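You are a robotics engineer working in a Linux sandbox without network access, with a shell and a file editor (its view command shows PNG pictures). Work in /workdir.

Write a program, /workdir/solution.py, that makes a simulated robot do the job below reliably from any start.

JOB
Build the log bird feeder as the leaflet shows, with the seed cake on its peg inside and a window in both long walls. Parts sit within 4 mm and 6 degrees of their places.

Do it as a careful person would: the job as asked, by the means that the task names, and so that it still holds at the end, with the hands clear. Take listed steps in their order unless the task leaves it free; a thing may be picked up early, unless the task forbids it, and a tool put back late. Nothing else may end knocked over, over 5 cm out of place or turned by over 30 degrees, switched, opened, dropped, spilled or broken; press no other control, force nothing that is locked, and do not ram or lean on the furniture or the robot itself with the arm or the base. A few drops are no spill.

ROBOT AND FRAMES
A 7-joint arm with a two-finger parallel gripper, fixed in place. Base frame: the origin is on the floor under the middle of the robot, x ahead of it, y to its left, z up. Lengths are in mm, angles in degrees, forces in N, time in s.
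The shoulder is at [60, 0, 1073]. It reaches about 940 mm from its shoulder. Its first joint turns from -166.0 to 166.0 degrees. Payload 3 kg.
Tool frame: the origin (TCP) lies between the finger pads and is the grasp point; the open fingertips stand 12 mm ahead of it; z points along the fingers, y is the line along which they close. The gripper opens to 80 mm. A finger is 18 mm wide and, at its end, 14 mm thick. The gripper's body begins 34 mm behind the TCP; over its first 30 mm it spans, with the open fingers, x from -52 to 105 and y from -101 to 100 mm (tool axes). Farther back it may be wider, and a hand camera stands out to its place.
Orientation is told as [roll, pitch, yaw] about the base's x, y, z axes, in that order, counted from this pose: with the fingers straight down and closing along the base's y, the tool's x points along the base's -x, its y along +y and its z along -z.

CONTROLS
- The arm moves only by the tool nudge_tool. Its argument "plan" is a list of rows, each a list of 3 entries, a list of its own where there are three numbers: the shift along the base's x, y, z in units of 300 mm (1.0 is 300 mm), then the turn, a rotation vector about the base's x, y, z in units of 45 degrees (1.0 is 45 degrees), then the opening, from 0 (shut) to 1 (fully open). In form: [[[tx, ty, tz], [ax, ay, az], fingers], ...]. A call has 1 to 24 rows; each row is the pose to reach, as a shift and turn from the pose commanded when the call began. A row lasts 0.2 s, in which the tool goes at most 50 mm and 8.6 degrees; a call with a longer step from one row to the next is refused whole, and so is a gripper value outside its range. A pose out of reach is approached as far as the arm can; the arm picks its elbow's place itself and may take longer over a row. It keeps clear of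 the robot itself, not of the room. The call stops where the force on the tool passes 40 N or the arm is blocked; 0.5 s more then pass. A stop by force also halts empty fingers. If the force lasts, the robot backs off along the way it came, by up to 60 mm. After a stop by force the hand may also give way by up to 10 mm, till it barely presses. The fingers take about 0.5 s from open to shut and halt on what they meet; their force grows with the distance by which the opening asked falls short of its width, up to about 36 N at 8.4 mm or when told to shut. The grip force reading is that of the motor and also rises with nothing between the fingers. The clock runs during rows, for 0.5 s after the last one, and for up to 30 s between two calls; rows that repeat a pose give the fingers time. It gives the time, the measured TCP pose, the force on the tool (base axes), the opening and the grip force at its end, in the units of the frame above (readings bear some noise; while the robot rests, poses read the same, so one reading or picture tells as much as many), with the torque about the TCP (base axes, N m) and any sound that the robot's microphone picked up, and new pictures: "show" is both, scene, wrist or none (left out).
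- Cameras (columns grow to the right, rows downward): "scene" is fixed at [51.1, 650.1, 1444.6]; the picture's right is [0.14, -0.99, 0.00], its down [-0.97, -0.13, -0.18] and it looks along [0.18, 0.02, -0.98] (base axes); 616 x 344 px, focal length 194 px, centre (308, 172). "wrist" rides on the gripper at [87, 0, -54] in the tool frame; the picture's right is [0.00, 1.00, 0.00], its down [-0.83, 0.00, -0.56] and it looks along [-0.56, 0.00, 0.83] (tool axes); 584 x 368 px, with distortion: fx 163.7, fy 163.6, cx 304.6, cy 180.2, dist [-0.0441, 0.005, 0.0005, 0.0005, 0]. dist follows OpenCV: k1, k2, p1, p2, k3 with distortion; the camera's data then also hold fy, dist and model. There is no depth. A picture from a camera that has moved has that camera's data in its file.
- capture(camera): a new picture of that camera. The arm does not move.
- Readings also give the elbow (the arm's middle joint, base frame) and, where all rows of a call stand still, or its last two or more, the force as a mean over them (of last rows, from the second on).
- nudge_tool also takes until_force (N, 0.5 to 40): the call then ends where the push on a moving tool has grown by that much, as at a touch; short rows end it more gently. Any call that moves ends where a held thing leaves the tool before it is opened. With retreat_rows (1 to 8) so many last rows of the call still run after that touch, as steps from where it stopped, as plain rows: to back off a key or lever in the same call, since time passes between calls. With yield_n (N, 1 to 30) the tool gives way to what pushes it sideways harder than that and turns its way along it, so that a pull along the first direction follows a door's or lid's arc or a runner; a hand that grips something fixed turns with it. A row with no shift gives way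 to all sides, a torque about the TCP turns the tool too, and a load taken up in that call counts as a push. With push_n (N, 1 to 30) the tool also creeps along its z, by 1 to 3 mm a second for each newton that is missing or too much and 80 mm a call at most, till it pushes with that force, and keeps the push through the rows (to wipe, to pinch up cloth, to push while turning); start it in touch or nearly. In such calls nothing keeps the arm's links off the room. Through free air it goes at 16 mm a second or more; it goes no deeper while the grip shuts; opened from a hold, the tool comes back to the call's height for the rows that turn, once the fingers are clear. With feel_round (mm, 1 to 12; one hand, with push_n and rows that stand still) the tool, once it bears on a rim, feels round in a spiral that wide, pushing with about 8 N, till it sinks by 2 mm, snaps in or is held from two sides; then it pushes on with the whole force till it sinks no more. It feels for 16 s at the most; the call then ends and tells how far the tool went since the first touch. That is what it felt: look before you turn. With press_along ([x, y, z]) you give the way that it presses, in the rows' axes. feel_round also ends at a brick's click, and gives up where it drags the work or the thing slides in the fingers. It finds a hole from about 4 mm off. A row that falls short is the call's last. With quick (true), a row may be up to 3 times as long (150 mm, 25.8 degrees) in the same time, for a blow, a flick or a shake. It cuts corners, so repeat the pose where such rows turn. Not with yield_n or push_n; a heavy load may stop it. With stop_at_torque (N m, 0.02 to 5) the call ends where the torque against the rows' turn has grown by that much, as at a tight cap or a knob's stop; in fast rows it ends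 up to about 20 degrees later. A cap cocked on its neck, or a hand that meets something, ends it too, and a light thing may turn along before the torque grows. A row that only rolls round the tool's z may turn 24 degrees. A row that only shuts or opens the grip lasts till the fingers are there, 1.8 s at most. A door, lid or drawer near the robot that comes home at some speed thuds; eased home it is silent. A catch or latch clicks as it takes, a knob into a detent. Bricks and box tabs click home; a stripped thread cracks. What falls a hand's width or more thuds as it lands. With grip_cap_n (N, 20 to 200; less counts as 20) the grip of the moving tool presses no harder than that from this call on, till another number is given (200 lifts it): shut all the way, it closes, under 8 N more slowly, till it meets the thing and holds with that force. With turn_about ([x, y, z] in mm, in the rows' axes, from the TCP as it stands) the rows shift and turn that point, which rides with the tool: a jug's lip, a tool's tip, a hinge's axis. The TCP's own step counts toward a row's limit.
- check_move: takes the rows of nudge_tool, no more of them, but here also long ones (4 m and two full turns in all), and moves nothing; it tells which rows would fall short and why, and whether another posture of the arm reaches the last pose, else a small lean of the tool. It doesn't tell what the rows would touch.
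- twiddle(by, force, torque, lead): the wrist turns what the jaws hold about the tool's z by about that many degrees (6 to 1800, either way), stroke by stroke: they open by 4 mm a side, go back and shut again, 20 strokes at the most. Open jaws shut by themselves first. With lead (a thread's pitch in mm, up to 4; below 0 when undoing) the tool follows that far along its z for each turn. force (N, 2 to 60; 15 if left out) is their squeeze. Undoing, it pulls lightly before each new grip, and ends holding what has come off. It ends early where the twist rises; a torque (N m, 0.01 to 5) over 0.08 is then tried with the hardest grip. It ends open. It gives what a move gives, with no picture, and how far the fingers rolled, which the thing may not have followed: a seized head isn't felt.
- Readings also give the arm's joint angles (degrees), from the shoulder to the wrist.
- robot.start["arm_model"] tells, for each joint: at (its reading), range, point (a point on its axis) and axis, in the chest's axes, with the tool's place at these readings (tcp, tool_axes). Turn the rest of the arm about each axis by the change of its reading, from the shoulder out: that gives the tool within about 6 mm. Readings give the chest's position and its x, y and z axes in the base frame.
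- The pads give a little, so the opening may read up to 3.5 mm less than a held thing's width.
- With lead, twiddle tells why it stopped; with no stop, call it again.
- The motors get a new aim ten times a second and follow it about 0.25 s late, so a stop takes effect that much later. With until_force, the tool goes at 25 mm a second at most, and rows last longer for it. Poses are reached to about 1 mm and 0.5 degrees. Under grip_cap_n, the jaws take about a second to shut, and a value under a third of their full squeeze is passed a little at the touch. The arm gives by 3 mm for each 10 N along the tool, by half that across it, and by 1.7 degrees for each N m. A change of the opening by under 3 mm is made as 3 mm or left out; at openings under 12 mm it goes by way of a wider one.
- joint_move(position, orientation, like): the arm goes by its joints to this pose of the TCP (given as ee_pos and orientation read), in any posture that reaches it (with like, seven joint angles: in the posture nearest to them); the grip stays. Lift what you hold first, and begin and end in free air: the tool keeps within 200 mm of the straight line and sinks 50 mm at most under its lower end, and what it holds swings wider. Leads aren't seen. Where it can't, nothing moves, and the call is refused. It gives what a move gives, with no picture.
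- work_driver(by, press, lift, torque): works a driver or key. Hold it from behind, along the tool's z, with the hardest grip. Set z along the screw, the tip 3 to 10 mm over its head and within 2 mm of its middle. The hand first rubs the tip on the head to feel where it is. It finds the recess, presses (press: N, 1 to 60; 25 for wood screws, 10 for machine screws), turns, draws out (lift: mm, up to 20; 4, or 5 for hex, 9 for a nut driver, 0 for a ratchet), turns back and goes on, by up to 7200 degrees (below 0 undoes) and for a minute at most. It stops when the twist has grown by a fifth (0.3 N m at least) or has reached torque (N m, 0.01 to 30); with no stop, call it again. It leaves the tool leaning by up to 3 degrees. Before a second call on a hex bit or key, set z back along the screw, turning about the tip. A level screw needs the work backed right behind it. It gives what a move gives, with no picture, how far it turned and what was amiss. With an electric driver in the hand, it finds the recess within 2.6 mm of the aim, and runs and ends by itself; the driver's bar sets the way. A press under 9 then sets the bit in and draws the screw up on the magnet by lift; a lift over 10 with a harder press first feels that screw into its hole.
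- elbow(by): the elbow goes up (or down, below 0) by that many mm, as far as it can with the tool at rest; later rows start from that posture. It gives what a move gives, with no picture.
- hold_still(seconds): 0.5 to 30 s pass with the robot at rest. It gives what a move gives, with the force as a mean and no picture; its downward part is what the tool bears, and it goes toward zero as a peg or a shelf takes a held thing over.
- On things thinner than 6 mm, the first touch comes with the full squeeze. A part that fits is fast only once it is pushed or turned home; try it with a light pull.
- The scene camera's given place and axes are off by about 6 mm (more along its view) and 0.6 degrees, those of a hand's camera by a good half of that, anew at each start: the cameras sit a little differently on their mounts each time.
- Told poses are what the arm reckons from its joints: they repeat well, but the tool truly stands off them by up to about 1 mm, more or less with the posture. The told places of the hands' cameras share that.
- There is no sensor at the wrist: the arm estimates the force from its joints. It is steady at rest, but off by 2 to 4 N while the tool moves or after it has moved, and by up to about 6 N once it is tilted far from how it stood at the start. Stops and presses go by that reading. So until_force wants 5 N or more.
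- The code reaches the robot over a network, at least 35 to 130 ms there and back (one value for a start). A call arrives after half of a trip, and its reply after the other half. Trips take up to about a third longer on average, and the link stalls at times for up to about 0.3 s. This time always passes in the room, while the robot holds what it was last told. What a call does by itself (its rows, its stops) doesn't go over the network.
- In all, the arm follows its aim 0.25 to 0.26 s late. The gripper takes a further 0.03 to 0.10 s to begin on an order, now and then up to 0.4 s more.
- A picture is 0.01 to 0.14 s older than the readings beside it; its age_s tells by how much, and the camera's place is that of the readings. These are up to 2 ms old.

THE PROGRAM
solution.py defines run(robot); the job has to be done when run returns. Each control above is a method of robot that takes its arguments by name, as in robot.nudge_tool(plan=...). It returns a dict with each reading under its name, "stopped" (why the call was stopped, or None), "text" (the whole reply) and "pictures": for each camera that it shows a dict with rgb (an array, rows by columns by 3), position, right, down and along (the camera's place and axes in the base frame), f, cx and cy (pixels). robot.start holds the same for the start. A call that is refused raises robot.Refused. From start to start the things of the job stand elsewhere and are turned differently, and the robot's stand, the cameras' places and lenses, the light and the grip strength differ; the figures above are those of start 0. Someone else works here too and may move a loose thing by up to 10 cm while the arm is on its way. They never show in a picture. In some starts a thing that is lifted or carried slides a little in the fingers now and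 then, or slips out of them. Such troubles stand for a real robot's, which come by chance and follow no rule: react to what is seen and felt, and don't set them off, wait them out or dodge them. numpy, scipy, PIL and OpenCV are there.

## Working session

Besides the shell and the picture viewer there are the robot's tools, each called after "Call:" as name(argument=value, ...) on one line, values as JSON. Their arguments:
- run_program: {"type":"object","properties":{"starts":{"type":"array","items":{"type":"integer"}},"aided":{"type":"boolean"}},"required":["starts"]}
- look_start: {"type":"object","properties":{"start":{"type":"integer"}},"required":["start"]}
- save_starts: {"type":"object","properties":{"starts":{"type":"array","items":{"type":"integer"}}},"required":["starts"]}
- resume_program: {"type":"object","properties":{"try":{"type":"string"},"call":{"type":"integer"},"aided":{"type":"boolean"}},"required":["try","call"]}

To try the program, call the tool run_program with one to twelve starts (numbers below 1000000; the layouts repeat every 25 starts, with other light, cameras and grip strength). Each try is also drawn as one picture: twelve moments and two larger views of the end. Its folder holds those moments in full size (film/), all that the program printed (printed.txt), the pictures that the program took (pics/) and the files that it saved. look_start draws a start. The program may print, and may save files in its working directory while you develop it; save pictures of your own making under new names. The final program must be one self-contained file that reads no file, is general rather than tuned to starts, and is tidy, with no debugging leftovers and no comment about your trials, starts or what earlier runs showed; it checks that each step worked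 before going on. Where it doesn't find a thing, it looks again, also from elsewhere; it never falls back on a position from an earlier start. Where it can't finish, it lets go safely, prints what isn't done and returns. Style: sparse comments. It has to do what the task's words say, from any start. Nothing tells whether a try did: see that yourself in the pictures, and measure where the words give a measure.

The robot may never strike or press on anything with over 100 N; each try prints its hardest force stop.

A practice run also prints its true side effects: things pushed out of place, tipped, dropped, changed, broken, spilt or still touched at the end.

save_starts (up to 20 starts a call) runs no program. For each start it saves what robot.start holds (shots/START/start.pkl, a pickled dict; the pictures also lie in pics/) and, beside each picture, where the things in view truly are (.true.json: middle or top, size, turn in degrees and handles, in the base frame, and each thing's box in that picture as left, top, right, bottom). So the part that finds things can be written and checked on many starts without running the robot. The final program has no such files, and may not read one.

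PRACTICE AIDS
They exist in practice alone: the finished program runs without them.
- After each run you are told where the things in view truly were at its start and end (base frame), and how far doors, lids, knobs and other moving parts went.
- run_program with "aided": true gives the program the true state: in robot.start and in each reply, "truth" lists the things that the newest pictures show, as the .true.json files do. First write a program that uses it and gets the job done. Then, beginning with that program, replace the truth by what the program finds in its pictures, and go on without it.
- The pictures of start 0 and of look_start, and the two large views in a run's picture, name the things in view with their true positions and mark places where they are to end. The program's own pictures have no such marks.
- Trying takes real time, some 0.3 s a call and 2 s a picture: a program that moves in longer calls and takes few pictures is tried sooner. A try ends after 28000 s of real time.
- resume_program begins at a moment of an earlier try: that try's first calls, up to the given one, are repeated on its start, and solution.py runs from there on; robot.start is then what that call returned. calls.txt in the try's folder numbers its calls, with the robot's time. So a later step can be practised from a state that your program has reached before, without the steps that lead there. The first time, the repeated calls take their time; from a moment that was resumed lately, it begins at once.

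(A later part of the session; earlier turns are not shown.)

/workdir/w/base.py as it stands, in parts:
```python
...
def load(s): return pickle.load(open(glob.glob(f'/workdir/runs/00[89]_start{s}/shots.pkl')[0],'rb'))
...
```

```bash
cd /workdir; cat src/c_plan.py
```

```text
# ---------------------------------------------------------------- the leaflet's steps

def roof_slot(side, raised=0):
    """A roof half on its pegs; with its eave raised by some degrees it rests on its upper edge."""
    return turn(Z, side) @ shift(45 + raised / 8, 0, 113.6 + 0.73 * raised) @ turn(Z, -90) @ turn(X, raised - SLOPE) @ shift(0, 14.6, -3.25)


def across(height):
    return [shift(x, 0, height) @ turn(Z, 90) for x in (58, -58)]


def lengthwise(height):
    return [shift(0, y, height) for y in (44, -44)]


# Each step has a kind, its places on the floor and the step that it rests on.
STEPS = [("cake", [shift(0, 0, 15)], None), ("short log", across(16.2), None), ("notch-up log", lengthwise(28.5), 1),
         ("short log", across(40.7), 2), ("notch-down log", lengthwise(53), 3), ("short log", across(65.2), 4),
         ("perch", [shift(0, -88, 15)], None), ("gable", lengthwise(77.5), 5), ("ridge", [shift(0, 0, 106) @ turn(Z, 90)], 7),
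         ("roof half", [roof_slot(0), roof_slot(180)], 7)]

# How wide each kind is in the fingers, how far from its middle it rests, how deep its seat is, and how high it may read when home.
Build = namedtuple("Build", "width span depth play")
BUILD = {"cake": Build(49.6, 0, 20, 1), "short log": Build(18, 44, 6, 1), "notch-up log": Build(18, 58, 6, 1),
         "notch-down log": Build(18, 58, 6, 1), "perch": Build(9.6, 40, 12, 1.4), "gable": Build(18, 58, 6, 0.2),
         "ridge": Build(13.6, 44, 21, 1.3), "roof half": Build(11.3, 44, 22, 1)}
Rest = namedtuple("Rest", "regrasps pose release")
STOCK = Counter(piece(kind) for kind, slots, _ in STEPS for _ in slots)

# The peg or post by which a part is turned up from its side: where and at what angle it is pinched, and its width.
PIVOTS = {"gable": ((46.5, 7, 54.6), 70, 6), "perch": ((40, 10, 10.2), 65, 15.8)}


@functools.cache
def rests(kind):
    """The ways that a part can lie: the regrasps to get it upright, its pose, and a pose from which it settles into that."""
    ways = [(0, 0, 0, 0)]
    if piece(kind) in ("short log", "window log", "ridge"):
        rolls = (90, -90, 180) if kind == "ridge" else (90, -90, 180, 45, -45, 135, -135)
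        ways += [(1, 0, 90, 0), (1, 0, -90, 0)] + [(2, roll, 0, 0) for roll in rolls]
    elif kind in PIVOTS:
        ways += [(0, 0, 0, 15), (0, 0, 0, -15), (1, 90, 0, 0), (1, -90, 0, 0)]
    return [Rest(regrasps, resting(kind, roll, pitch), resting(kind, roll + lean, pitch)) for regrasps, roll, pitch, lean in ways]


def best_rest(kind, tool, opening):
    """The way nearest to upright in which the part can be put down from this hold; long parts are stood on end on the way."""
    for rest in rests(kind):
        if (rest.release @ tool)[2, 2] < -UPRIGHT:
            lowest = apply(rest.release @ tool, hand_points(opening))[:, 2].min()
            if lowest > -3:
                return rest._replace(release=moved(rest.release, max(1 - lowest, 0) * Z))
    return Rest(3, None, None)


def variants(kind):
    """The ways to bring a part into its slot, as poses in the slot's frame with their costs."""
    if kind == "roof half":
        return [(inv(roof_slot(0)) @ roof_slot(0, raised), raised / 2) for raised in (0, 6, 12)]
    return [(turn(Z, angle), 0) for angle in range(0, 360, 15 if kind == "cake" else 180)]


# ---------------------------------------------------------------- planning

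SHOULDER = np.array([60, 0, 1073])
UPPER_ARM, FOREARM = 326.6, 392.8
DOWN = turn(Y, 180)
FINGER = Shape((0, finger_solids(0)[:2])).skin
BODY = Shape((0, [box((-32, 32), (-102, 102), (-100, -34)) + [plane((d * 12, 0, 10), (d * 22, 0, -34)) for d in (1, -1)],
                  box((-53, 0), (-40, 40), (-100, -46)), box((0, 80), (-16, 16), (-100, -46)),
                  box((68, 116), (-18, 18), (-95, -42))]), spacing=6).skin
WRIST = Shape((0, [cone(0, 0, (-260, -100), 60, sides=8)]), spacing=30).skin
SET_ASIDE = 15.0
UPRIGHT = 0.55  # the least downward share of the fingers' direction
Grasp = namedtuple("Grasp", "cost part tool roll width opening slide", defaults=[None] * 5)


@functools.lru_cache(64)
def hand_points(opening):
    finger = FINGER + opening / 2 * Y
    return np.vstack([BODY[BODY[:, 2] > -90], WRIST, finger, finger * (1, -1, 1)]).astype(np.float32)


def twist(poses):
    """The hand's yaw against the line from the shoulder, in the range that the wrist turns through."""
    return wrap(heading(-poses[..., :2, 0].T) - heading((poses[..., :3, 3] - SHOULDER).T) - 45) + 45


def strain(poses):
    """How awkward each tool pose is for the arm; infinite where it is out of reach."""
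    axis = poses[:, :3, 2]
    back = SHOULDER - (poses[:, :3, 3] - 207 * axis)
    along, outward = (back * axis).sum(1), -back[:, :2] / norm(back[:, :2])[:, None]
    stretch, wrung = np.hypot(along, norm(back - along[:, None] * axis) - 88), abs(twist(poses) - 45)
    forearm = 77.8 - np.degrees(np.arctan2(back[:, 2], norm(back[:, :2]) - 88)) - corner(FOREARM, stretch, UPPER_ARM)
    folded = np.degrees(np.arctan2((axis[:, :2] * outward).sum(1), -axis[:, 2])) - forearm
    cost = np.maximum(abs(stretch - 460) - 220, 0) / 10 + np.maximum(wrung - 100, 0) / 25 + np.maximum(folded, 0) / 4
    return np.where((stretch > 190) & (stretch < 710) & (wrung < 157) & (folded < 48) & (axis[:, 2] < -UPRIGHT), cost, np.inf)


class Relief:
    """The heights of everything on the table around a spot."""

    def __init__(self, clouds, table, centre, extent=300, cell=1.0):
        self.low, self.cell, self.widened = np.float32(centre[:2] - extent), cell, {}
        self.heights = np.full((int(2 * extent / cell),) * 2, table, np.float32)
        points = np.vstack(clouds)
        points = points[(abs(points[:, :2] - centre[:2]) < extent - cell).all(1)]
        np.maximum.at(self.heights, self.index(points), np.float32(points[:, 2]))

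    def index(self, points):
        cells = np.clip((points[..., :2] - self.low) / self.cell, 0, len(self.heights) - 1).astype(np.int32)
        return cells[..., 0], cells[..., 1]

    def room(self, poses, points, margin):
        """How far the points, carried by each pose, stay above the things widened by the margin."""
        if margin not in self.widened:
            x, y = np.meshgrid(*[np.arange(-(margin // self.cell), margin // self.cell + 1) * self.cell] * 2)
            self.widened[margin] = cv2.dilate(self.heights, np.uint8(np.hypot(x, y) <= margin))
        poses = np.float32(poses)
        world = np.float32(points) @ poses[:, :3, :3].transpose(0, 2, 1) + poses[:, None, :3, 3]
        return (world[..., 2] - self.widened[margin][self.index(world)]).min(1)

    def crowding(self, poses, opening, least=1.5):
        """A cost for how near the hand comes to things; infinite where it would touch."""
        cost, points = strain(poses), hand_points(opening)
        for margin, price in ((least, np.inf), (3, 3), (6, 1)):
            open_ = np.nonzero(np.isfinite(cost))[0]
            cost[open_[self.room(poses[open_], points, margin) < margin - 0.1]] += price
        return cost


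def bearing(shape, tool, width):
    """The share of the pads that bears on a part."""
    pads = list(itertools.product(np.linspace(-7.5, 7.5, 6), (width / 2 - 1, 1 - width / 2), np.linspace(-4.5, 10.5, 6)))
    return (shape.distance(apply(tool, pads)) < 0).mean()


def pinches(kind, rest):
    """Tool poses from above, across the part as it lies, with their costs and the part's width there."""
    shape = SHAPES[kind]
    top, steps = apply(rest, shape.corners)[:, 2].max(), (shape.high[0] - 5) // 9
    for pitch in (0, 10, -10, 20, -20, 30, -30, 45, -45):
        lowest = 12 * np.cos(np.radians(pitch)) + 9 * np.sin(np.radians(abs(pitch))) + (9.2 if kind == "roof half" else 1.6)
        for x, z in [(0, 17)] if kind == "cake" else itertools.product(np.arange(-steps, steps + 1) * 9, np.arange(lowest, top + 9, 3)):
            pose = inv(rest) @ shift(x, 0, z) @ turn(Y, pitch) @ DOWN
            skin = apply(inv(pose), shape.skin)
            between = skin[(abs(skin[:, 0]) < 9) & (abs(skin[:, 2] - 3) < 9), 1]
            if len(between) and np.ptp(between) < 60:
                pose, width = pose @ shift(y=(between.min() + between.max()) / 2), round(np.ptp(between), 1)
                touching = bearing(shape, pose, width)
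                if touching > 0.24:
                    cost = 4 * (1 - touching) + 25 * max(0.38 - touching, 0) + (x / 35) ** 2 + (pitch / 14) ** 2
                    spins = [spin for spin, _ in variants(kind)] if kind == "cake" else [pose @ turn(Z, flip) @ inv(pose) for flip in (0, 180)]
                    yield from ((cost, spin @ pose, width) for spin in spins)
    if kind in PIVOTS and abs(rest[2, 1]) > 0.9:
        ((x, y, z), angle, width), side = PIVOTS[kind], np.sign(rest[2, 1])
        yield from ((5, shift(d * x, side * y, z) @ turn(Z, 90 * side) @ turn(Y, angle) @ DOWN, width) for d in (1, -1))


@functools.cache
def grips(kind):
    """Costs, tool poses in the part's frame, rolls against its faces, widths, openings, and the put-downs before it can be built in."""
    options = []
    for rest in [way.pose for way in rests(kind) if way.pose[2, 0] ** 2 < 0.5 and np.allclose(way.pose, way.release)]:
        itself = Relief([apply(rest, SHAPES[kind].skin)], 0, np.zeros(3), 250)
        for cost, pose, width in pinches(kind, rest):
            steady = pose[2, 2] < -0.93 and abs(pose[0, 3]) <= 0.66 * BUILD[kind].span + 0.1 and abs(width - BUILD[kind].width) < 1
            detours = 0 if steady else 1 + best_rest(kind, pose, round(width + 4)).regrasps
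            cost += max(10 - itself.room(rest @ pose[None], BODY, 2)[0], 0) / 2
            for roll in (0, 8, -8, 15, -15, 22, -22) if rest[2, 2] > 0.9 else [0]:
                tool, least = pose @ turn(X, roll), round(width + 6 + 0.6 * abs(roll))
                for opening, margin, price in [(least, 0, abs(roll) / 2)] if roll else [(least, 1.5, 0), (least + 6, 1.5, 0), (least, 0, 5)]:
                    if detours < 4 and itself.room(rest @ tool[None], hand_points(opening), margin)[0] > 0.3:
                        options.append((cost + price, tool, roll, width, opening, max(detours, abs(roll) > 15)))
                        break
    return [np.array(column) for column in zip(*sorted(options, key=lambda o: o[0] + SET_ASIDE * o[5] ** 2))]


@functools.cache
def pushing_hands():
    """Poses of the shut hand, upright and tilted, with the fingertips just over the origin or over a board lying there."""
    hands = [turn(Z, towards) @ turn(Y, tilt) @ turn(Z, yaw) @ DOWN
             for tilt in (0, 20, 40) for towards in range(0, 360, 30 if tilt else 360) for yaw in range(0, 360, 30)]
    tips = np.array(list(itertools.product((-9, 9), (-14.5, 14.5), [12])))
    return np.array([moved(hand, (lift - apply(hand, tips)[:, 2].min()) * Z - 12 * hand[:3, 2] * (1, 1, 0)) for hand in hands for lift in (2, 9)])


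def pushed(part, spot, slide):
    """Roughly how a lying part moves when a spot of it is pushed along."""
    gyration, lever = 0.55 * part.shape.high[0], np.cross(spot - part.middle, slide)[2] / norm(slide)
    step = slide / (1 + (lever / gyration) ** 2)
    return shift(*part.middle + step) @ turn(Z, np.degrees(norm(step) * lever / gyration ** 2)) @ shift(*-part.middle)


class Scene:
    """What is known of the table: the house so far (its floor first), the loose parts and what else is in the way."""

    def __init__(self, table, floor, fixtures, ground):
        self.table, self.house, self.fixtures, self.ground = table, [floor], fixtures, ground
        self.loose, self.failed = [], []

    @property
    def floor(self):
        return self.house[0]

    def relief(self, parts, centre, **size):
        return Relief([p.skin for p in parts + self.fixtures] + [self.ground.clutter], self.table, centre, **size)

    def others(self, part):
        return [p for p in self.house + self.loose if p is not part]

    def planned(self, first, last):
        return [Part(kind, self.floor.pose @ slot) for kind, slots, _ in STEPS[first:last] for slot in slots]

    def open_slots(self, step):
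        return [slot for slot in STEPS[step][1] if not any(p.step == step and norm(p.slot[:3, 3] - slot[:3, 3]) < 1 for p in self.house)]

    def supports(self, step):
        return [p for p in self.house[1:] if p.step == STEPS[step][2]]

    def outermost(self):
        top = max((p.step for p in self.house[1:] if p.kind != "perch"), default=None)
        return [p for p in self.house[1:] if p.step == top or p.kind == "perch"]

    def doubt(self, poses):
        """A cost for tool poses like those that the hand has failed at."""
        alike = [(norm(poses[:, :3, 3] - pose[:3, 3]) < 20) & ((poses[:, :3, :3] * pose[:3, :3]).sum((1, 2)) > 2.992) for pose in self.failed]
        return 6.0 * np.sum(alike, axis=0) ** 2

    def seat_costs(self, site, kind, slots, tools, margin):
        """The cost of building with each grasp, by slot and variant."""
        cost = lambda poses: site.crowding(poses, BUILD[kind].width + 3, margin) + self.doubt(poses)
        return np.array([[price + cost(self.floor.pose @ slot @ variant @ tools) for variant, price in variants(kind)] for slot in slots])

    def grasp(self, part, obstacles, slots=()):
        """The best grasp of the part; it costs dearly if the part has to be put down on its way into a slot."""
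        costs, poses, rolls, widths, openings, detours = grips(part.kind)
        around, itself = self.relief(obstacles, part.middle), Relief([part.skin], self.table, part.middle, 200)
        site = self.relief(obstacles, self.floor.middle) if slots else None
        costs = costs + SET_ASIDE * detours ** 2 + 1e3 * np.isinf(strain(part.pose @ poses)) + self.doubt(part.pose @ poses)
        order = np.argsort(costs, kind="stable")
        best = Grasp(np.inf, part)
        for chunk in np.array_split(order, len(order) // 60 + 1):
            if costs[chunk[0]] >= min(best.cost, 1e3):
                break
            for opening, roll in set(zip(openings[chunk], rolls[chunk])):
                chosen = chunk[(openings[chunk] == opening) & (rolls[chunk] == roll)]
                chosen = chosen[itself.room(part.pose @ poses[chosen], hand_points(opening), 0) > 0]
                total = costs[chosen] + around.crowding(part.pose @ poses[chosen], opening)
                if site:
                    fit_for = np.nonzero((detours[chosen] == 0) & (total < best.cost))[0]
                    holds = poses[chosen[fit_for]] @ turn(X, -roll)
                    total[fit_for] += self.seat_costs(site, part.kind, slots, holds, 1).min((0, 1)).clip(max=SET_ASIDE)
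                if len(total) and total.min() < best.cost:
                    best = Grasp(total.min(), part, poses[chosen[total.argmin()]], roll, widths[chosen[total.argmin()]], opening)
        for wider in (8, 8) if best.tool is not None else ():
            if min(relief.room(part.pose @ best.tool[None], hand_points(best.opening + wider), 3)[0] for relief in (around, itself)) > 1:
                best = best._replace(opening=best.opening + wider)
        return best

    def seat_for(self, part, held, slots):
        """The slot and the variant that suit this hold; None if there is no such."""
        tool = inv(held)
        if abs(tool[0, 3]) > 0.66 * BUILD[part.kind].span + 8 or tool[2, 2] > -0.88 or abs(tool[2, 1]) > 0.1:
            return None
        costs = self.seat_costs(self.relief(self.others(part), self.floor.middle), part.kind, slots, tool[None], 0)[..., 0]
        slot, variant = np.unravel_index(costs.argmin(), costs.shape)
        return (slots[slot], variants(part.kind)[variant][0]) if costs.min() < SET_ASIDE else None

    def next_grasp(self, part, slots=(), avoid=()):
        """A grasp of the part or, if it is hemmed in, of a loose part that has to go first."""
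        direct = self.grasp(part, self.others(part), slots)
        if direct.tool is not None or len(avoid) > 1:
            return direct
        neighbours = [p for p in part.near(self.loose) if p not in avoid]
        groups = [[p] for p in neighbours] + [list(pair) for pair in itertools.combinations(neighbours, 2)]
        if np.isfinite(self.grasp(part, self.house).cost):
            for group in sorted(groups, key=lambda g: sum(norm(p.middle - part.middle) for p in g))[:12]:
                if np.isfinite(self.grasp(part, [p for p in self.others(part) if p not in group]).cost):
                    first = self.next_grasp(group[0], (), avoid + (part,))
                    if first.tool is not None:
                        return first._replace(cost=first.cost + 2 * SET_ASIDE)
        return direct

    def push(self, part):
        """Where to set the shut fingers beside a part that can't be grasped, and the slide that takes it to where it can."""
        others, best, half = self.others(part), Grasp(np.inf, part), part.shape.high[0]
        around, itself = self.relief(others, part.middle), Relief([part.skin], self.table, part.middle, 200)
        centre = shift(*part.middle[:2], self.table) @ turn(Z, heading(part.pose[:, 0]))
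        lying = centre @ resting(part.kind) if part.propped else part.pose
        for angle, x in [(0, 0), (180, 0), *itertools.product((90, -90, 60, 120, -60, -120), half * np.array([0, 0.5, -0.5, 0.85, -0.85]))]:
            way, hands = (centre @ turn(Z, angle))[:3, 0], centre @ shift(x) @ pushing_hands()
            poses = np.array([shift(*-back * way) @ hands for back in range(int(half) + 30, -20, -4)])
            first_touch = np.argmin([itself.room(row, hand_points(0)[::4], 3) > 0 for row in poses], axis=0)
            starts = poses[first_touch - 1, np.arange(len(hands))][first_touch > 0]
            starts = starts[itself.room(starts, hand_points(0), 2) > 0]
            costs = around.crowding(starts, 0) + self.doubt(starts) + 20 * (1 + starts[:, 2, 2]) + abs(x) / 20 + 4 * (angle % 90 > 0)
            starts, costs = starts[np.argsort(costs)[:40]], np.sort(costs)[:40]
            for length in range(30, 61 if x else 181, 30):
                motion = pushed(part, apply(centre, x * X), length * way)
                costs = np.maximum(costs, around.crowding(shift(*length * way) @ starts, 0))
                if (costs.min(initial=np.inf) >= best.cost or around.room(motion[None], part.skin[::20] + 3 * Z, 0)[0] < 0
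                        or not self.ground.holds(apply(motion, part.middle + 20 * np.array([X, -X, Y, -Y])))):
                    break
                total = costs.min() + length / 15 + self.grasp(Part(part.kind, motion @ lying), others).cost
                if total < best.cost:
                    best = Grasp(total, part, inv(part.pose) @ starts[costs.argmin()], opening=0, slide=length * way)
        return best

    def cramped(self, first):
        """Whether the hand has no room at a slot of this step or a later one, even with the loose parts gone."""
        for step, (kind, slots, _) in enumerate(STEPS[first:], first):
            _, tools, rolls, _, _, detours = grips(kind)
            site = self.relief([self.floor] + self.planned(0, step), self.floor.middle)
            if self.seat_costs(site, kind, slots, tools[(detours == 0) & (rolls == 0)][:300], 1).min((1, 2)).max() > 10:
                return True
        return False

    def handle(self):
        """The best grasp of a sill or a wall's part, to draw the house along by."""
        sills = [Part("notch-down log", self.floor.pose @ place) for place in lengthwise(4)]
        walls = [p for p in self.house[1:] if p.kind.endswith(("log", "gable"))]
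        return min((self.grasp(p, self.others(p)) for p in sills + walls), key=lambda grasp: grasp.cost)

    def endangered(self, step, spared):
        """A loose part that the hand could hardly get at once this step is built."""
        coming = self.planned(step, step + 1)
        for part in self.floor.near(self.loose, 60):
            if part is not spared:
                later = [p for p in part.near(self.loose) if turn_of(p.kind, step) >= turn_of(part.kind, step) and p is not spared]
                if self.grasp(part, self.house + coming + later).cost > self.grasp(part, self.house + later).cost + 8:
                    return part
        return None

    def way_in(self, part, tool, opening):
        """A low shift that takes a held part in from the table's edge, if possible to where there is bare mat around it."""
        steps, outline = grid((-150, -150), (151, 151), 0, 30).reshape(-1, 3), part.skin[::8]
        ways = np.array([[shift(*share * step) for step in steps] for share in np.linspace(0, 1, 8)])
        relief = self.relief(self.others(part), part.middle, extent=500, cell=4.0)
        points = np.vstack([apply(tool, hand_points(opening)[::4]), outline])
        lifts = np.max([20 - relief.room(poses, points, 16) for poses in ways], axis=0).clip(0)
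        costs = self.ground.exposure(part.middle + steps) + 1.5 * lifts + norm(steps) / 6 - relief.room(ways[-1], outline, 48) / 2
        best = np.argmin(costs + strain(ways[-1] @ tool))
        return steps[best] + lifts[best] * Z

    def free_spot(self, part, held, opening, step):
        """A Rest on the bare mat, as upright as the hold allows, where the part can be picked up well when its turn comes."""
        centre, rest = self.floor.middle, best_rest(part.kind, inv(held), opening)
        if rest.pose is None:
            return None
        now = self.relief(self.others(part), centre, extent=800, cell=4.0)
        later = self.relief(self.others(part) + self.planned(step, turn_of(part.kind, step, last=True) + 1), centre, extent=800, cell=4.0)
        points = self.ground.mosaic.points[::2, ::2][self.ground.mat[::2, ::2]]
        points = points[abs(norm(points[:, :2] - SHOULDER[:2]) - 560) < 200]
        places = np.tile([turn(Z, yaw) for yaw in range(0, 360, 15)], (len(points), 1, 1))
        places[:, :3, 3] = np.repeat(points, 24, axis=0)
        tool, hand = rest.release @ inv(held), part.pose @ inv(held)
        costs = norm(places[:, :2, 3] - part.pose[:2, 3]) / 60 + abs(twist(places @ tool) - twist(hand)) / 90
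        costs += strain(places @ tool) + self.doubt(places @ tool) + np.maximum(300 - norm(places[:, :2, 3] - centre[:2]), 0) / 30
        costs += self.ground.exposure(places[:, :2, 3]) / 25
        outline = apply(rest.pose, part.shape.skin[::len(part.shape.skin) // 60]) * (1, 1, 0) + Z
        _, tools, _, _, openings, detours = grips(part.kind)
        tools = rest.pose @ tools
        usual = np.nonzero((detours <= rest.regrasps) & (tools[:, 2, 2] < -UPRIGHT))[0]
        itself = Relief([apply(rest.pose, part.shape.skin)], 0, np.zeros(3), 250)
        usual = list(itertools.islice((k for k in usual if itself.room(tools[None, k], hand_points(openings[k]), 0)[0] > 0.3), 4))
        for margin in (32, 24, 12):
            for chunk in np.array_split(places[np.argsort(costs)[:np.isfinite(costs).sum()]], 200):
                chunk = chunk[self.ground.holds(outline @ chunk[:, :3, :3].transpose(0, 2, 1) + chunk[:, None, :3, 3])]
                chunk = chunk[later.room(chunk, outline, margin) > 0]
                chunk = chunk[now.room(chunk @ tool, hand_points(opening + 4), 8) > 0]
                easy = [(strain(chunk @ tools[k]) < 2) & (later.room(chunk @ tools[k], hand_points(openings[k] + 4), 12) > 1.4) for k in usual]
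                for place in chunk[np.any(easy, axis=0)]:
                    return rest._replace(pose=place @ rest.pose, release=place @ rest.release)
        return None


def turn_of(kind, step, last=False):
    """The next step, or the last, that takes a part of this kind."""
    return ([k for k in range(step, len(STEPS)) if STEPS[k][0] == kind] or [step])[-last]
```

```bash
cd /workdir; cat w/hooks.py | head -120; cat w/dev.py; cat src/d_arm.py; ls runs | cut -c1-3 | uniq -c | tail -32 | tr '\n' ' '
```

```text
_S.step = None
_wrap(Builder, "work_on", lambda b, k: k != _S.step and not b.carried and (_checkpoint(b, k), setattr(_S, "step", k)))
_wrap(Builder, "survey", None, lambda b, c, r: L("survey z %.2f" % b.scene.table, V6(np.eye(4), b.arm.mount), "floor", b.scene.floor.middle, "%.1f" % heading(b.scene.floor.pose[:, 0]), " ".join("%s:%.0f" % (p.kind[:7], 100 * p.score) for p in b.scene.loose)))
_wrap(Builder, "pick", lambda b, g: L("pick", g.part.kind, g.part.middle.round(), "c%.1f" % g.cost, GD(g.tool), "open %.0f" % g.opening), lambda b, c, r, g: r or L("  PICK FAILED", b.arm.width))
_wrap(Builder, "still_there", lambda b, p, v: p.pose, lambda b, c, r, p, v: (L("  there", r, p.kind, "%.2f" % p.score, V6(c, p.pose)), _rec("there", b, v, p)))
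_wrap(Builder, "track_held", lambda b, v: b.held, lambda b, c, r, v: (L("  held %.2f" % b.carried.score, V6(c, b.held), "w", b.arm.width), _rec("held", b, v, b.carried)))
_fh = fit_house
def fit_house(*a): r = _fh(*a); _S.hs = getattr(_S, "hs", []) + [round(r[0], 2)]; return r
_wrap(Builder, "track_house", lambda b, v: (setattr(_S, "hs", []), b.scene.floor.pose)[1], lambda b, c, r, v: L("  house", r, _S.hs, V6(c, b.scene.floor.pose)))
_wrap(Builder, "slot_pose", None, lambda b, c, r, k, s, v: (L("  slot", V6(b.scene.floor.pose @ s, r)), _rec("slot", b, v, b.carried)))
_wrap(Builder, "check_seat", lambda b, p, v: (_S.__dict__.update(sv=v), p.pose)[1], lambda b, c, r, p, v: (L("  seated" if p in b.scene.house else "  NOT SEATED", "%.2f" % p.score, V6(b.scene.floor.pose @ p.slot, p.pose)), _rec("seated", b, v, p)))
_wrap(Builder, "set_aside", lambda b, k: L("  SET ASIDE"))
def _miss(b): return [(k[0], b.lacking(k)) for k in FAMILIES if b.lacking(k)]
_wrap(Builder, "search", lambda b, a: (L("  SEARCH", _miss(b), a), list(b.scene.loose))[1], lambda b, c, r, a: L("  SEARCHED", [(p.kind, p.middle.round(), round(p.score, 2), p.pose[2, :3], p.propped) for p in b.scene.loose if p not in c], "missing", _miss(b)))
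def _spot(b, c, r, views, *a):
    L("   spotted", len(views), a[1:], [(p.kind, p.middle.round(), round(p.score, 2), p.pose[2, :3], p.propped) for p in r])
    b.scene.loose += r
    for v in views[:4]: _rec("spot", b, v, r[0] if r else None)
    b.scene.loose = [p for p in b.scene.loose if p not in r]
    _S.nspot = getattr(_S, "nspot", 0) + 1
    pickle.dump(dict(scene=b.scene, mat=b.mat, views=[(v.n, v.tool, v.w) for v in views], mount=b.arm.mount, args=a), open(f"spot_{_S.nspot}.pkl", "wb"))
_wrap(Builder, "spot_missing", None, _spot)
_wrap(Builder, "find_house", lambda b: b.scene.floor.pose, lambda b, c, r: L("  HOUSE MOVED", V6(c, b.scene.floor.pose)))
_wrap(Builder, "review", None, lambda b, c, r, v, k: r and (L("  GONE", [(p.kind, p.middle) for p in r]), _rec("gone", b, v)))
_wrap(Builder, "back_off", lambda b, p, a: L("  BACK OFF", V6(p, b.arm.pose), b.arm.width))
def _ins(b, seat, *a): _S.seat = seat; _S.b = b; L("  insert from", V6(seat, b.arm.pose @ b.held))
def _ins2(b, c, r, seat, *a): _S.seat = None; L("  inserted" if r < a[0].play + 0.5 else "  INSERT FAILED", "%.1f" % r)
_wrap(Builder, "insert", _ins, _ins2)
_S.seat = None
def _run2(a, c, r, poses, **k):
    if _S.seat is not None: L("    ", "down" if k else "ring", V6(_S.seat, a.pose @ _S.b.held), _S.last["wrist_force"])
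_wrap(Arm, "run", None, _run2)
_wrap(Arm, "grip", None, lambda a, c, r, o, **k: o or L("  grip", a.width, _S.last["finger_force"]))
_wrap(Arm, "straighten", lambda a: _S.last["joint angles"], lambda a, c, r: L("  straighten", c, _S.last["joint angles"]))
_wrap(Builder, "travel", None, lambda b, c, r, g: r or L("  TRAVEL FAILED", polar(g), polar(b.arm.pose), _S.last["joint angles"], [_S.last[k] for k in _S.last if "reach" in k]))
_wrap(Builder, "look_at", None, lambda b, c, r, *a: None)
_wrap(Builder, "track_held", lambda b, v: b.held, lambda b, c, r, v: (abs(V6(c, b.held)).max() > 7 or b.carried.score < 0.35) and L("  SLID", b.carried.kind, "%.2f" % b.carried.score, V6(c, b.held)))
_wrap(Builder, "inspect", lambda b: L("  CHECK") if b.unfinished() else _checkpoint(b, 10))
_wrap(Builder, "supported", None, lambda b, c, r, *a: r or L("  supported False"))
_fs = fit_seat
def fit_seat(kind, seat, views, *a): r = _fs(kind, seat, views, *a); L("    seat" if len(views) == 1 else "    CHECK again", kind, "%.2f" % r.score, V6(seat, r.pose), "%.1f" % norm(r.skin - apply(seat, r.shape.skin)).max()); return r
_wrap(Builder, "push", lambda b, g: (L("  DRAG", g.part.kind, g.part.middle, g.slide, GD(g.part.pose @ g.tool)), g.part.pose)[1], lambda b, c, r, g: L("  DRAGGED", gap(c, g.part.pose), g.part in b.scene.loose))
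def _traced(name):
    f = getattr(Builder, name)
    def g(b):
        try: return f(b)
        except Exception: L(traceback.format_exc()); raise
    setattr(Builder, name, g)
_traced("survey"); _traced("build")
_wrap(Builder, "draw_back", lambda b: (L("  DRAW BACK", b.site - b.scene.floor.middle), b.scene.floor.pose)[1], lambda b, c, r: L("  DRAWN", V6(c, b.scene.floor.pose), b.site - b.scene.floor.middle))
_wrap(Builder, "firm", None, lambda b, c, r: r or L("  NOT FIRM", "%.2f" % b.carried.score, inv(b.held)[:3, 3]))


# ======== development harness (not part of the final program)
import sys, types, pickle, time, glob, os, traceback
np.set_printoptions(precision=2, suppress=True, linewidth=220)
_m = types.ModuleType("sol"); _m.__dict__.update(globals()); sys.modules["sol"] = _m
for _c in list(globals().values()):
    if isinstance(_c, type) and _c.__module__ == __name__: _c.__module__ = "sol"
_log = open("log.txt", "w"); _S = types.SimpleNamespace(calls=0, pics=0, t=0, b=None, rec=[], t0=time.time(), tag="", replies=[])
OPT = dict(w.split("=") for w in open("/workdir/dev.txt").read().split()); START = os.getcwd().split("start")[-1]
def L(*a): print("%4d %4.0f %4.0f" % (_S.calls, _S.t, time.time() - _S.t0), *a, file=_log, flush=True)
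def V6(a, b): d = inv(a) @ b; return np.concatenate(gap(np.eye(4), d))
def GD(t):
    r = Rotation.from_matrix((t @ DOWN)[:3, :3]).as_euler("xyz", degrees=True)
    return "at %s dir %s close %s" % (t[:3, 3].round(), t[:3, 2], t[:3, 1])
def strip(o): return {**o, "pictures": {c: {**p, "rgb": None} for c, p in o.get("pictures", {}).items()}}
class Proxy:
    def __init__(s, r): s.r = r; s.start = r.start; s.Refused = r.Refused
    def __getattr__(s, n):
        f = getattr(s.r, n)
        def g(**k):
            o = f(**k); _S.calls += 1; _S.t = o.get("t", _S.t)
            if n == "capture": _S.pics += 1
            if o.get("stopped") and "as much as was asked" not in o["stopped"]: L("STOP", o["stopped"], o["ee_pos"], o["wrist_force"], o["width"])
            for key in o:
                if "sound" in key or "hear" in key: L("SOUND", o[key])
            if n != "capture": _S.last = o
            _S.replies.append((n, k, strip(o)))
            return o
        return g
def _wrap(cls, name, before=None, after=None):
    f = getattr(cls, name)
    def g(s, *a, **k):
        c = before(s, *a, **k) if before else None
        r = f(s, *a, **k)
        if after: after(s, c, r, *a, **k)
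        return r
    setattr(cls, name, g)
def _rec(tag, b, view, part=None):
    _S.rec.append(dict(tag=tag, pic=view.n, tool=view.tool, width=view.w, mount=view.mount.copy(), mat=b.mat, table=b.scene.table,
                       parts=[(p.kind, p.pose.copy(), "me" if p is part else "house" if p in b.scene.house else "loose") for p in b.scene.others(None)]))
def _look(s, c, v): v.n, v.w = _S.pics, s.width
_wrap(Arm, "look", None, _look)
def _checkpoint(b, step):
    st = dict(scene=b.scene, mat=b.mat, site=b.site, arm={k: v for k, v in b.arm.__dict__.items() if k != "robot"}, step=step, calls=_S.calls, t=_S.t)
    pickle.dump(st, open(f"cp_{step}.pkl", "wb")); pickle.dump(_S.rec, open("rec.pkl", "wb")); L("=== STEP", step, STEPS[step][0] if step < len(STEPS) else "end")
exec(open("/workdir/w/hooks.py").read())
_run = run
def run(robot):
    robot = Proxy(robot); _S.t = robot.start["t"]
    try:
        if robot.start["t"] > 1:
            folder, step = open("/workdir/resume.txt").read().split()
            st = pickle.load(open(f"/workdir/runs/{folder}/cp_{step}.pkl", "rb"))
            def survey(b):
                b.scene, b.mat = st["scene"], st["mat"]; b.arm.__dict__.update(st["arm"]); _S.calls = st["calls"]
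                b.site = st["site"] if "site" in st else pickle.load(open(f"/workdir/runs/{folder}/cp_0.pkl", "rb"))["scene"].floor.middle
            Builder.survey = survey
        elif "skip" in OPT:
            st = pickle.load(open(sorted(f for r in OPT["skip"].split(",") for f in glob.glob(f"/workdir/runs/{r}_start{START}/cp_0.pkl"))[-1], "rb"))
            def survey(b):
                b.scene, b.mat, b.arm.mount = st["scene"], st["mat"], st["arm"]["mount"]; b.site = b.scene.floor.middle
                b.swing(450, heading(b.scene.floor.middle - SHOULDER)); b.arm.straighten(); b.arm.look()
            Builder.survey = survey
        Part.propped = Part.doubtful = False
        if "until" in OPT:
            left = Builder.unfinished
            Builder.unfinished = lambda b: {k: n for k, n in left(b).items() if k <= int(OPT["until"])}
        if "exp" in OPT: exec(open("/workdir/w/" + OPT["exp"]).read(), globals())
        _run(robot)
    except Exception:
        L(traceback.format_exc()); raise
    finally:
        pickle.dump((strip(robot.start), _S.replies), open("replies.pkl", "wb")); pickle.dump(_S.rec, open("rec.pkl", "wb")); L("END pics", _S.pics)
        print("real %.0f s, %d pictures" % (time.time() - _S.t0, _S.pics))


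# ---------------------------------------------------------------- the arm

OVERVIEW = SHOULDER[2] - 8


def polar(pose):
    roll, pitch, _ = Rotation.from_matrix((pose @ DOWN)[:3, :3]).as_euler("xyz", degrees=True)
    offset = pose[:3, 3] - SHOULDER
    return np.array([norm(offset[:2]), heading(offset), pose[2, 3], twist(pose), pitch, roll])


def from_polar(radius, azimuth, height, yaw=0, pitch=0, roll=0):
    return (shift(*SHOULDER[:2], height) @ turn(Z, azimuth) @ shift(radius)
            @ turn(Z, yaw) @ turn(Y, pitch) @ turn(X, roll) @ DOWN)


def arc(start, goal, pull=0):
    """Poses a row apart on a way round the shoulder, pulled towards it in the middle; a tilted hand is set upright to swing round."""
    a, b = polar(start), polar(goal)
    swung = abs(b[3] - a[3]) > 40 and max(norm(a[4:]), norm(b[4:])) > 25

    def pose(t):
        radius, azimuth, height, yaw, pitch, roll = a + (b - a) * t
        if swung:
            yaw = np.interp(t, (0.15, 0.85), (a[3], b[3]))
            pitch, roll = a[4:] * max(1 - 4 * t, 0) + b[4:] * max(4 * t - 3, 0)
        return from_polar(max(radius - pull * np.sin(np.pi * t), min(a[0], b[0], 360)), azimuth, height, yaw, pitch, roll)

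    def poses(count):
        return np.array([pose(t) for t in np.linspace(0, 1, count + 1)])

    return poses(int(10.5 * max(rows_between(*pair) for pair in itertools.pairwise(poses(10)))) + 1)


def rows_between(start, goal, pace=45):
    step, rotvec = gap(start, goal)
    return max(norm(step) / pace, norm(rotvec) / 8)


def upright_posture(pose):
    """Roughly the joint angles that reach the pose with the elbow on top."""
    radius, azimuth, height, yaw = polar(pose)[:4]
    wrist = np.array([radius - 88, height + 207 - SHOULDER[2]])
    lean, bend = 75.4 - heading(wrist) - corner(UPPER_ARM, norm(wrist), FOREARM), 206.8 - corner(UPPER_ARM, FOREARM, norm(wrist))
    return [float(a) for a in (azimuth, lean, 0, bend, 0, 180 - lean - bend, -yaw)]


class Arm:
    """Keeps track of the commanded pose; poses are those that the hand camera's place implies."""

    def __init__(self, robot):
        self.robot, self.mount, self.offset, self.opening = robot, np.eye(4), np.zeros(3), 80.0
        self.read(robot.start)
        self.aim = self.pose.copy()

    def read(self, reply):
        roll, pitch, yaw = reply["orientation"]
        self.pose = shift(*self.offset + reply["ee_pos"]) @ turn(Z, yaw) @ turn(Y, pitch) @ turn(X, roll) @ DOWN
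        self.width, self.squeeze = reply["width"], reply["finger_force"]
        self.stopped, self.joints = reply["stopped"], reply["joint angles"]

    def run(self, poses, **options):
        """One call through these poses; False if it was stopped or fell short."""
        plan = [[(step / 300).tolist(), (rotvec / 45).tolist(), self.opening / 80]
                for step, rotvec in (gap(self.aim, pose) for pose in poses)]
        self.read(self.robot.nudge_tool(plan=plan, **options))
        line, swing = gap(self.aim, poses[-1])
        miss, tilt = gap(poses[-1], self.pose)
        arrived = not self.stopped and norm(miss) < 5 and norm(tilt) < 3
        if self.stopped and "until_force" in options and norm(line) > 0.5:
            share = np.clip(1 + miss @ line / (line @ line), 0, 1)
            self.aim = moved(self.aim, share * line, share * swing)
        else:
            self.aim = poses[-1] if arrived else self.pose.copy()
        return arrived

    def move(self, *goals, pace=45.0, **options):
        poses = []
        for start, goal in zip((self.aim,) + goals, goals):
            step, rotvec = gap(start, goal)
            count = int(rows_between(start, goal, pace)) + 1
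            poses += [moved(start, step * k / count, rotvec * k / count) for k in range(1, count + 1)]
        return all(self.run(poses[k:k + 24], **options) for k in range(0, len(poses), 24))

    def rise(self, height, **options):
        return self.move(moved(self.aim, height * Z), **options)

    def straighten(self):
        """Brings the elbow back on top, high over the table; a wrist that has flipped over is first bent outward."""
        radius, azimuth, _, yaw = polar(self.aim)[:4]
        flipped = abs(self.joints[4]) > 100 and self.joints[5] < 0
        self.move(moved(self.aim, (OVERVIEW - self.aim[2, 3]) * Z, -50 * flipped * turn(Z, azimuth)[:3, 1]))
        goal = from_polar(np.clip(radius, 400, 750), azimuth, OVERVIEW, np.clip(yaw, -90, 180))
        angles = Rotation.from_matrix((goal @ DOWN)[:3, :3]).as_euler("xyz", degrees=True)
        with contextlib.suppress(self.robot.Refused):
            self.read(self.robot.joint_move(position=(goal[:3, 3] - self.offset).tolist(), orientation=angles.tolist(),
                                            like=upright_posture(goal)))
            self.aim = goal if rows_between(goal, self.pose, 5) < 1 and not self.stopped else self.pose.copy()

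    def grip(self, opening):
        self.opening = min(opening, 80.0)
        if not self.run([self.aim] * 3):
            self.run([self.aim] * 2)

    def look(self):
        view = View(self.robot.capture(camera="wrist")["pictures"]["wrist"], self.pose, self.width, self.mount)
        change = view.tool[:3, 3] - self.pose[:3, 3]
        self.offset, self.aim, self.pose = self.offset + change, moved(self.aim, change), view.tool
        return view
     12 031       2 032       4 033      12 034       1 035       1 036      12 037       2 038       2 039       1 040      12 041       4 042      12 043      12 044      12 045       1 046       1 047       1 048      12 049      12 050      12 051       1 052       1 053      12 054      12 055      12 056       1 057       1 058       1 059      12 060      12 061      12 062 
```

```bash
cd /workdir; head -40 runs/060_start575/log.txt | cut -c1-200; cat w/calls.py; cat w/sum.sh
```

```text
  15   27   52   straighten [70.1, -25.2, -4.8, 145.5, -2.3, 59.9, 2.3] [65.3, -25.3, -0.4, 145.5, -0.2, 60.0, 0.4]
  53  108  346 survey z 739.68 [-2.24  1.84  4.95 -0.2  -0.56 -0.16] floor [406.   501.6  756.93] -131.0 ridge:74 roof ha:70 short l:67 short l:67 short l:64 cake:62 short l:62 notch-u:60 notch-d:60 n
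  53  108  346 === STEP 0 cake
  53  108  393 pick cake [406. 287. 751.] c3.3 at [ 0.  0. 17.] dir [ 0.  0. -1.] close [0. 1. 0.] open 72
  55  136  405   there True cake 0.63 [-0.35  0.12 -0.   -0.    0.   -0.  ]
  63  148  417   held 0.29 [-0.04  0.47 -0.98 -0.    0.3   0.  ] w 47.5
  63  148  417   SLID cake 0.29 [-0.04  0.47 -0.98 -0.    0.3   0.  ]
  65  149  420   held 0.30 [ 0.12  0.21 -0.35  0.17 -0.41  0.  ] w 47.5
  65  149  420   SLID cake 0.30 [ 0.12  0.21 -0.35  0.17 -0.41  0.  ]
  65  149  420   house True [0.65] [ 0.   -0.03  0.21 -0.   -0.    0.05]
  65  149  420   slot [ 0.  0.  0. -0.  0. -0.]
  67  151  422   insert from [ 0.02 -0.33 23.07  0.07 -0.01  0.12]
  68  154  426      down [ 0.65 -0.33 -1.03  0.07 -0.01  0.12] [0.3, -0.7, 3.8]
  68  154  426   inserted -1.0
  72  157  431   house True [0.61] [-0.11  0.11 -0.41 -0.   -0.    0.02]
  72  157  431   slot [ 0.  0.  0. -0.  0.  0.]
  72  157  431     seat cake 0.48 [ 1.24 -0.31 -0.49  0.06  1.34  0.  ] 2.1
  72  157  431   seated 0.48 [ 1.24 -0.31 -0.    0.    0.    0.  ]
  72  157  431 === STEP 1 short log
  72  157  432 pick short log [218. 348. 752.] c1.3 at [ 0.  0. 20.] dir [ 0.  0. -1.] close [0. 1. 0.] open 40
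  74  161  435   there True short log 0.65 [-0.34  0.1   0.    0.   -0.   -0.07]
  77  166  438   grip 17.2 26.9
  81  171  443   held 0.49 [ 0.08  0.14  0.36 -0.05  0.01  0.06] w 17.2
  83  172  446   held 0.57 [-0.13 -0.01  0.19 -0.04  0.09 -0.04] w 17.2
  83  172  446   house True [0.47] [-0.23 -0.03 -0.12 -0.   -0.   -0.11]
  83  172  446   slot [-0.  0.  0.  0.  0. -0.]
  85  174  447   insert from [-0.09 -0.28  9.43 -0.18  0.    0.01]
  86  176  449      down [ 0.04 -0.43  0.93 -0.18  0.    0.01] [1.1, 0.2, 1.0]
  86  176  449   inserted 0.9
  90  180  453   house True [0.55] [-0.12 -0.3   0.05 -0.   -0.    0.  ]
  90  180  453   slot [-0.  0.  0.  0. -0.  0.]
  90  180  453     seat short log 0.51 [ 0.03 -0.22  0.54  0.05  0.07  0.06] 0.7
  90  180  453   seated 0.51 [ 0.03 -0.22  0.    0.    0.    0.06]
  90  180  454 pick short log [146. 455. 752.] c1.6 at [-18.   0.  20.] dir [ 0.  0. -1.] close [0. 1. 0.] open 32
  92  184  457   there True short log 0.66 [-0.1  -0.21  0.    0.   -0.    0.05]
  95  189  460   grip 17.4 26.9
  99  196  468   held 0.47 [-0.7   0.23  1.09  0.39 -0.   -0.02] w 17.4
 101  197  471   held 0.49 [ 0.04 -0.01  0.04  0.03  0.05  0.03] w 17.4
 101  197  471   house True [0.46] [ 0.64 -0.53  0.68 -0.    0.   -0.02]
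 101  197  471   slot [-0.  0.  0. -0.  0.  0.]
import sys,pickle,glob,numpy as np
f=glob.glob(f'/workdir/runs/{sys.argv[1]}*')[0]; st,R=pickle.load(open(f+'/replies.pkl','rb'))
for i in range(int(sys.argv[2]),min(int(sys.argv[3]),len(R))+1):
    n,k,o=R[i-1]
    if n=='capture': print(i,'cap'); continue
    p=k.get('plan'); print(i,n[:5],len(p) if p else '', 'ask %.1f'%(p[-1][2]*80) if p else '', np.round(np.array(p[-1][0])*300,1) if p else '', '->',o.get('t'),o.get('ee_pos'),'w',o.get('width'),'f',o.get('finger_force'),o.get('wrist_force'),(o.get('stopped') or '')[:45])
#!/bin/bash
# sum.sh RUN: the notable lines of each try
for d in /workdir/runs/$1_*; do echo "## $(basename $d) $(grep '=== STEP' $d/log.txt | tail -1 | cut -c1-40) rings $(grep -c ' ring ' $d/log.txt) | $(tail -1 $d/log.txt)"; grep -E 'STOP|FAILED|NOT SEATED|ASIDE|SEARCH|GONE|BACK OFF|SOUND|False|Error|SLID|DRAG|ROLL|CHECK|MOVED' $d/log.txt | grep -vE 'SLID cake|left the tool.* 4[5-8]\.[0-9]$' | sed 's/; the commanded pose is now the measured one//' | cut -c1-${W:-190} | head -${H:-14}; done
```

```bash
cd /workdir; cat > w/cakestat.py <<'EOF'
import pickle,glob,numpy as np
rows=[]
for f in sorted(glob.glob('runs/0[3-6]*/replies.pkl')):
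    if f[5:8]<'037': continue
    try: st,R=pickle.load(open(f,'rb'))
    except Exception as e: continue
    ask=lambda i: R[i][1]['plan'][-1][2]*80 if R[i][0]=='nudge_tool' else None
    for i in range(2,len(R)-8):
        if ask(i) and abs(ask(i)-47)<0.01 and ask(i-1) and abs(ask(i-1)-50.2)<0.01:
            seq=[]
            j=i-1
            while j<len(R) and (ask(j) is None or ask(j)<50.5):
                if ask(j): seq.append((R[j][2]['width'],R[j][2]['finger_force'],'S' if 'left the tool' in (R[j][2].get('stopped') or '') else '',round(R[j][2]['ee_pos'][2])))
                j+=1
            lost=j<len(R) and ask(j)>60
            rows.append((f[5:17],i,lost,seq))
print(len(rows),sum(r[2] for r in rows))
for r in rows:
    if r[2]: print(r)
w=np.array([[r[3][1][0],r[3][1][1],r[3][-2][0],r[3][-2][1]] for r in rows if not r[2] and len(r[3])>4])
print(np.percentile(w,[0,5,25,50,75,95,100],axis=0))
for r in rows[-12:]: print(r)
EOF
python3 w/cakestat.py | cut -c1-330; grep -h "SEARCH \[" runs/0{4,5,6}*/log.txt | grep -o "SEARCH \[('[a-z -]*'" | sort | uniq -c
```

```text
159 6
('037_start301', 70, True, [(50.0, 0.0, '', 758), (47.7, 1.4, '', 758), (47.0, 0.0, 'S', 788), (47.0, 0.1, '', 827)])
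('044_start444', 62, np.True_, [(49.9, 0.1, '', 756), (47.3, 0.1, 'S', 757), (40.0, 10.1, '', 757)])
('049_start463', 64, True, [(50.1, 0.1, '', 757), (47.4, 0.6, '', 756), (47.4, 0.5, '', 786), (47.4, 0.0, '', 828), (47.4, 0.0, '', 868)])
('049_start468', 61, True, [(50.0, 0.0, '', 758), (45.2, 2.6, 'S', 758), (47.3, 0.1, '', 758), (46.7, 0.1, '', 788), (46.7, 0.1, '', 831), (46.7, 0.0, '', 872)])
('050_start514', 61, True, [(50.0, 0.0, '', 758), (47.5, 1.8, '', 758), (47.5, 1.7, '', 788), (47.0, 0.0, 'S', 832), (47.0, 0.1, '', 872)])
('056_start564', 68, True, [(50.0, 0.0, '', 758), (47.7, 1.8, '', 758), (47.0, 0.1, 'S', 787), (47.0, 0.0, '', 828)])
[[44.5   0.   45.5   0.1 ]
 [45.6   0.4  45.66  0.6 ]
 [46.6   0.9  46.6   1.  ]
 [47.2   1.2  47.2   1.4 ]
 [47.4   1.6  47.5   1.8 ]
 [47.74  2.1  47.84  2.54]
 [48.1   3.   48.9   4.2 ]]
('060_start575', 59, np.False_, [(50.0, 0.0, '', 757), (47.5, 0.9, '', 757), (47.5, 0.9, '', 787), (47.5, 1.2, '', 830), (47.5, 0.9, '', 807), (47.5, 1.3, '', 808), (47.7, 2.3, '', 796), (47.5, 1.6, '', 772), (47.9, 2.0, '', 772)])
('060_start576', 60, np.False_, [(49.9, 0.1, '', 758), (47.0, 1.6, 'S', 758), (47.0, 1.4, '', 758), (46.7, 0.6, '', 787), (46.7, 1.1, '', 830), (46.7, 1.5, '', 807), (46.7, 1.1, '', 807), (46.7, 1.1, '', 796), (46.7, 1.3, '', 772), (46.7, 1.3, '', 772)])
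('060_start577', 64, np.False_, [(49.9, 0.0, '', 758), (46.4, 2.0, 'S', 758), (46.2, 1.0, '', 758), (46.4, 2.0, '', 788), (46.2, 1.5, '', 788), (46.2, 1.5, '', 830), (46.2, 1.1, '', 808), (46.2, 1.0, '', 807), (46.2, 1.0, '', 796), (46.6, 2.1, '', 772), (46.2, 0.9, '', 773)])
('060_start578', 62, np.False_, [(49.9, 0.1, '', 757), (47.3, 1.5, '', 757), (47.3, 1.1, '', 786), (47.3, 1.9, '', 787), (47.3, 0.9, 'S', 829), (47.3, 1.2, '', 859), (47.3, 1.7, '', 830), (47.3, 1.3, '', 809), (47.3, 1.2, '', 809), (47.3, 1.2, '', 798), (47.3, 0.8, '', 774), (47.3, 1.1, '', 774)])
('060_start579', 61, np.False_, [(50.0, 0.0, '', 758), (48.1, 2.0, '', 758), (47.9, 2.2, '', 788), (48.1, 2.0, '', 787), (48.1, 2.5, '', 831), (48.1, 2.7, '', 807), (48.1, 2.8, '', 807), (48.1, 3.1, '', 797), (47.7, 1.2, '', 772), (47.7, 1.6, '', 773)])
('060_start580', 59, np.False_, [(50.0, 0.0, '', 758), (46.6, 0.6, 'S', 758), (46.8, 0.9, '', 758), (46.8, 1.0, '', 788), (46.6, 1.0, '', 832), (46.8, 1.2, '', 806), (47.0, 1.2, '', 806), (46.8, 1.5, '', 796), (47.0, 2.6, '', 771), (47.2, 1.9, '', 771)])
('060_start581', 66, np.False_, [(50.0, 0.0, '', 757), (46.8, 1.0, 'S', 758), (46.8, 0.8, '', 758), (46.8, 1.2, '', 787), (46.8, 0.9, '', 831), (46.8, 1.2, '', 807), (46.8, 0.7, '', 807), (46.8, 1.2, '', 796), (46.6, 0.7, '', 772), (46.8, 1.4, '', 773)])
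('060_start582', 61, np.False_, [(50.0, 0.0, '', 758), (47.3, 0.9, '', 758), (47.3, 0.8, '', 787), (47.3, 0.6, '', 787), (47.3, 0.8, '', 832), (47.3, 0.6, '', 807), (47.3, 0.9, '', 807), (47.3, 1.0, '', 796), (47.4, 2.1, '', 773), (47.3, 0.9, '', 773)])
('060_start583', 62, np.False_, [(50.0, 0.0, '', 758), (47.2, 0.5, 'S', 758), (47.2, 0.4, '', 758), (47.2, 1.0, '', 788), (47.7, 3.2, '', 831), (47.7, 2.3, '', 808), (47.7, 2.7, '', 808), (47.9, 3.8, '', 797), (47.5, 0.9, '', 773), (47.2, 0.6, '', 774)])
('060_start584', 59, np.False_, [(49.9, 0.1, '', 756), (47.3, 0.8, '', 756), (47.3, 1.0, '', 787), (47.3, 1.0, '', 800), (47.3, 0.8, '', 829), (47.3, 1.0, '', 806), (47.3, 1.1, '', 806), (47.3, 0.7, '', 795), (47.6, 1.7, '', 771), (47.3, 0.7, '', 770)])
('060_start585', 66, np.False_, [(50.0, 0.0, '', 758), (47.2, 0.0, 'S', 757), (46.6, 0.1, '', 758), (47.0, 0.7, '', 787), (47.0, 0.5, '', 830), (47.2, 1.1, '', 807), (47.0, 1.0, '', 807), (47.0, 0.9, '', 796), (47.3, 1.9, '', 772), (47.0, 1.7, '', 771)])
('060_start586', 62, np.False_, [(49.9, 0.4, '', 758), (46.4, 1.0, 'S', 758), (46.4, 1.2, '', 758), (46.4, 1.6, '', 788), (46.4, 1.5, '', 831), (46.4, 1.6, '', 807), (46.4, 1.2, '', 807), (46.4, 1.5, '', 796), (46.6, 1.9, '', 772), (46.4, 2.2, '', 772)])
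      8 SEARCH [('cake'
     95 SEARCH [('notch-up log'
      4 SEARCH [('perch'
      4 SEARCH [('ridge'
     22 SEARCH [('roof half'
     49 SEARCH [('short log'
```

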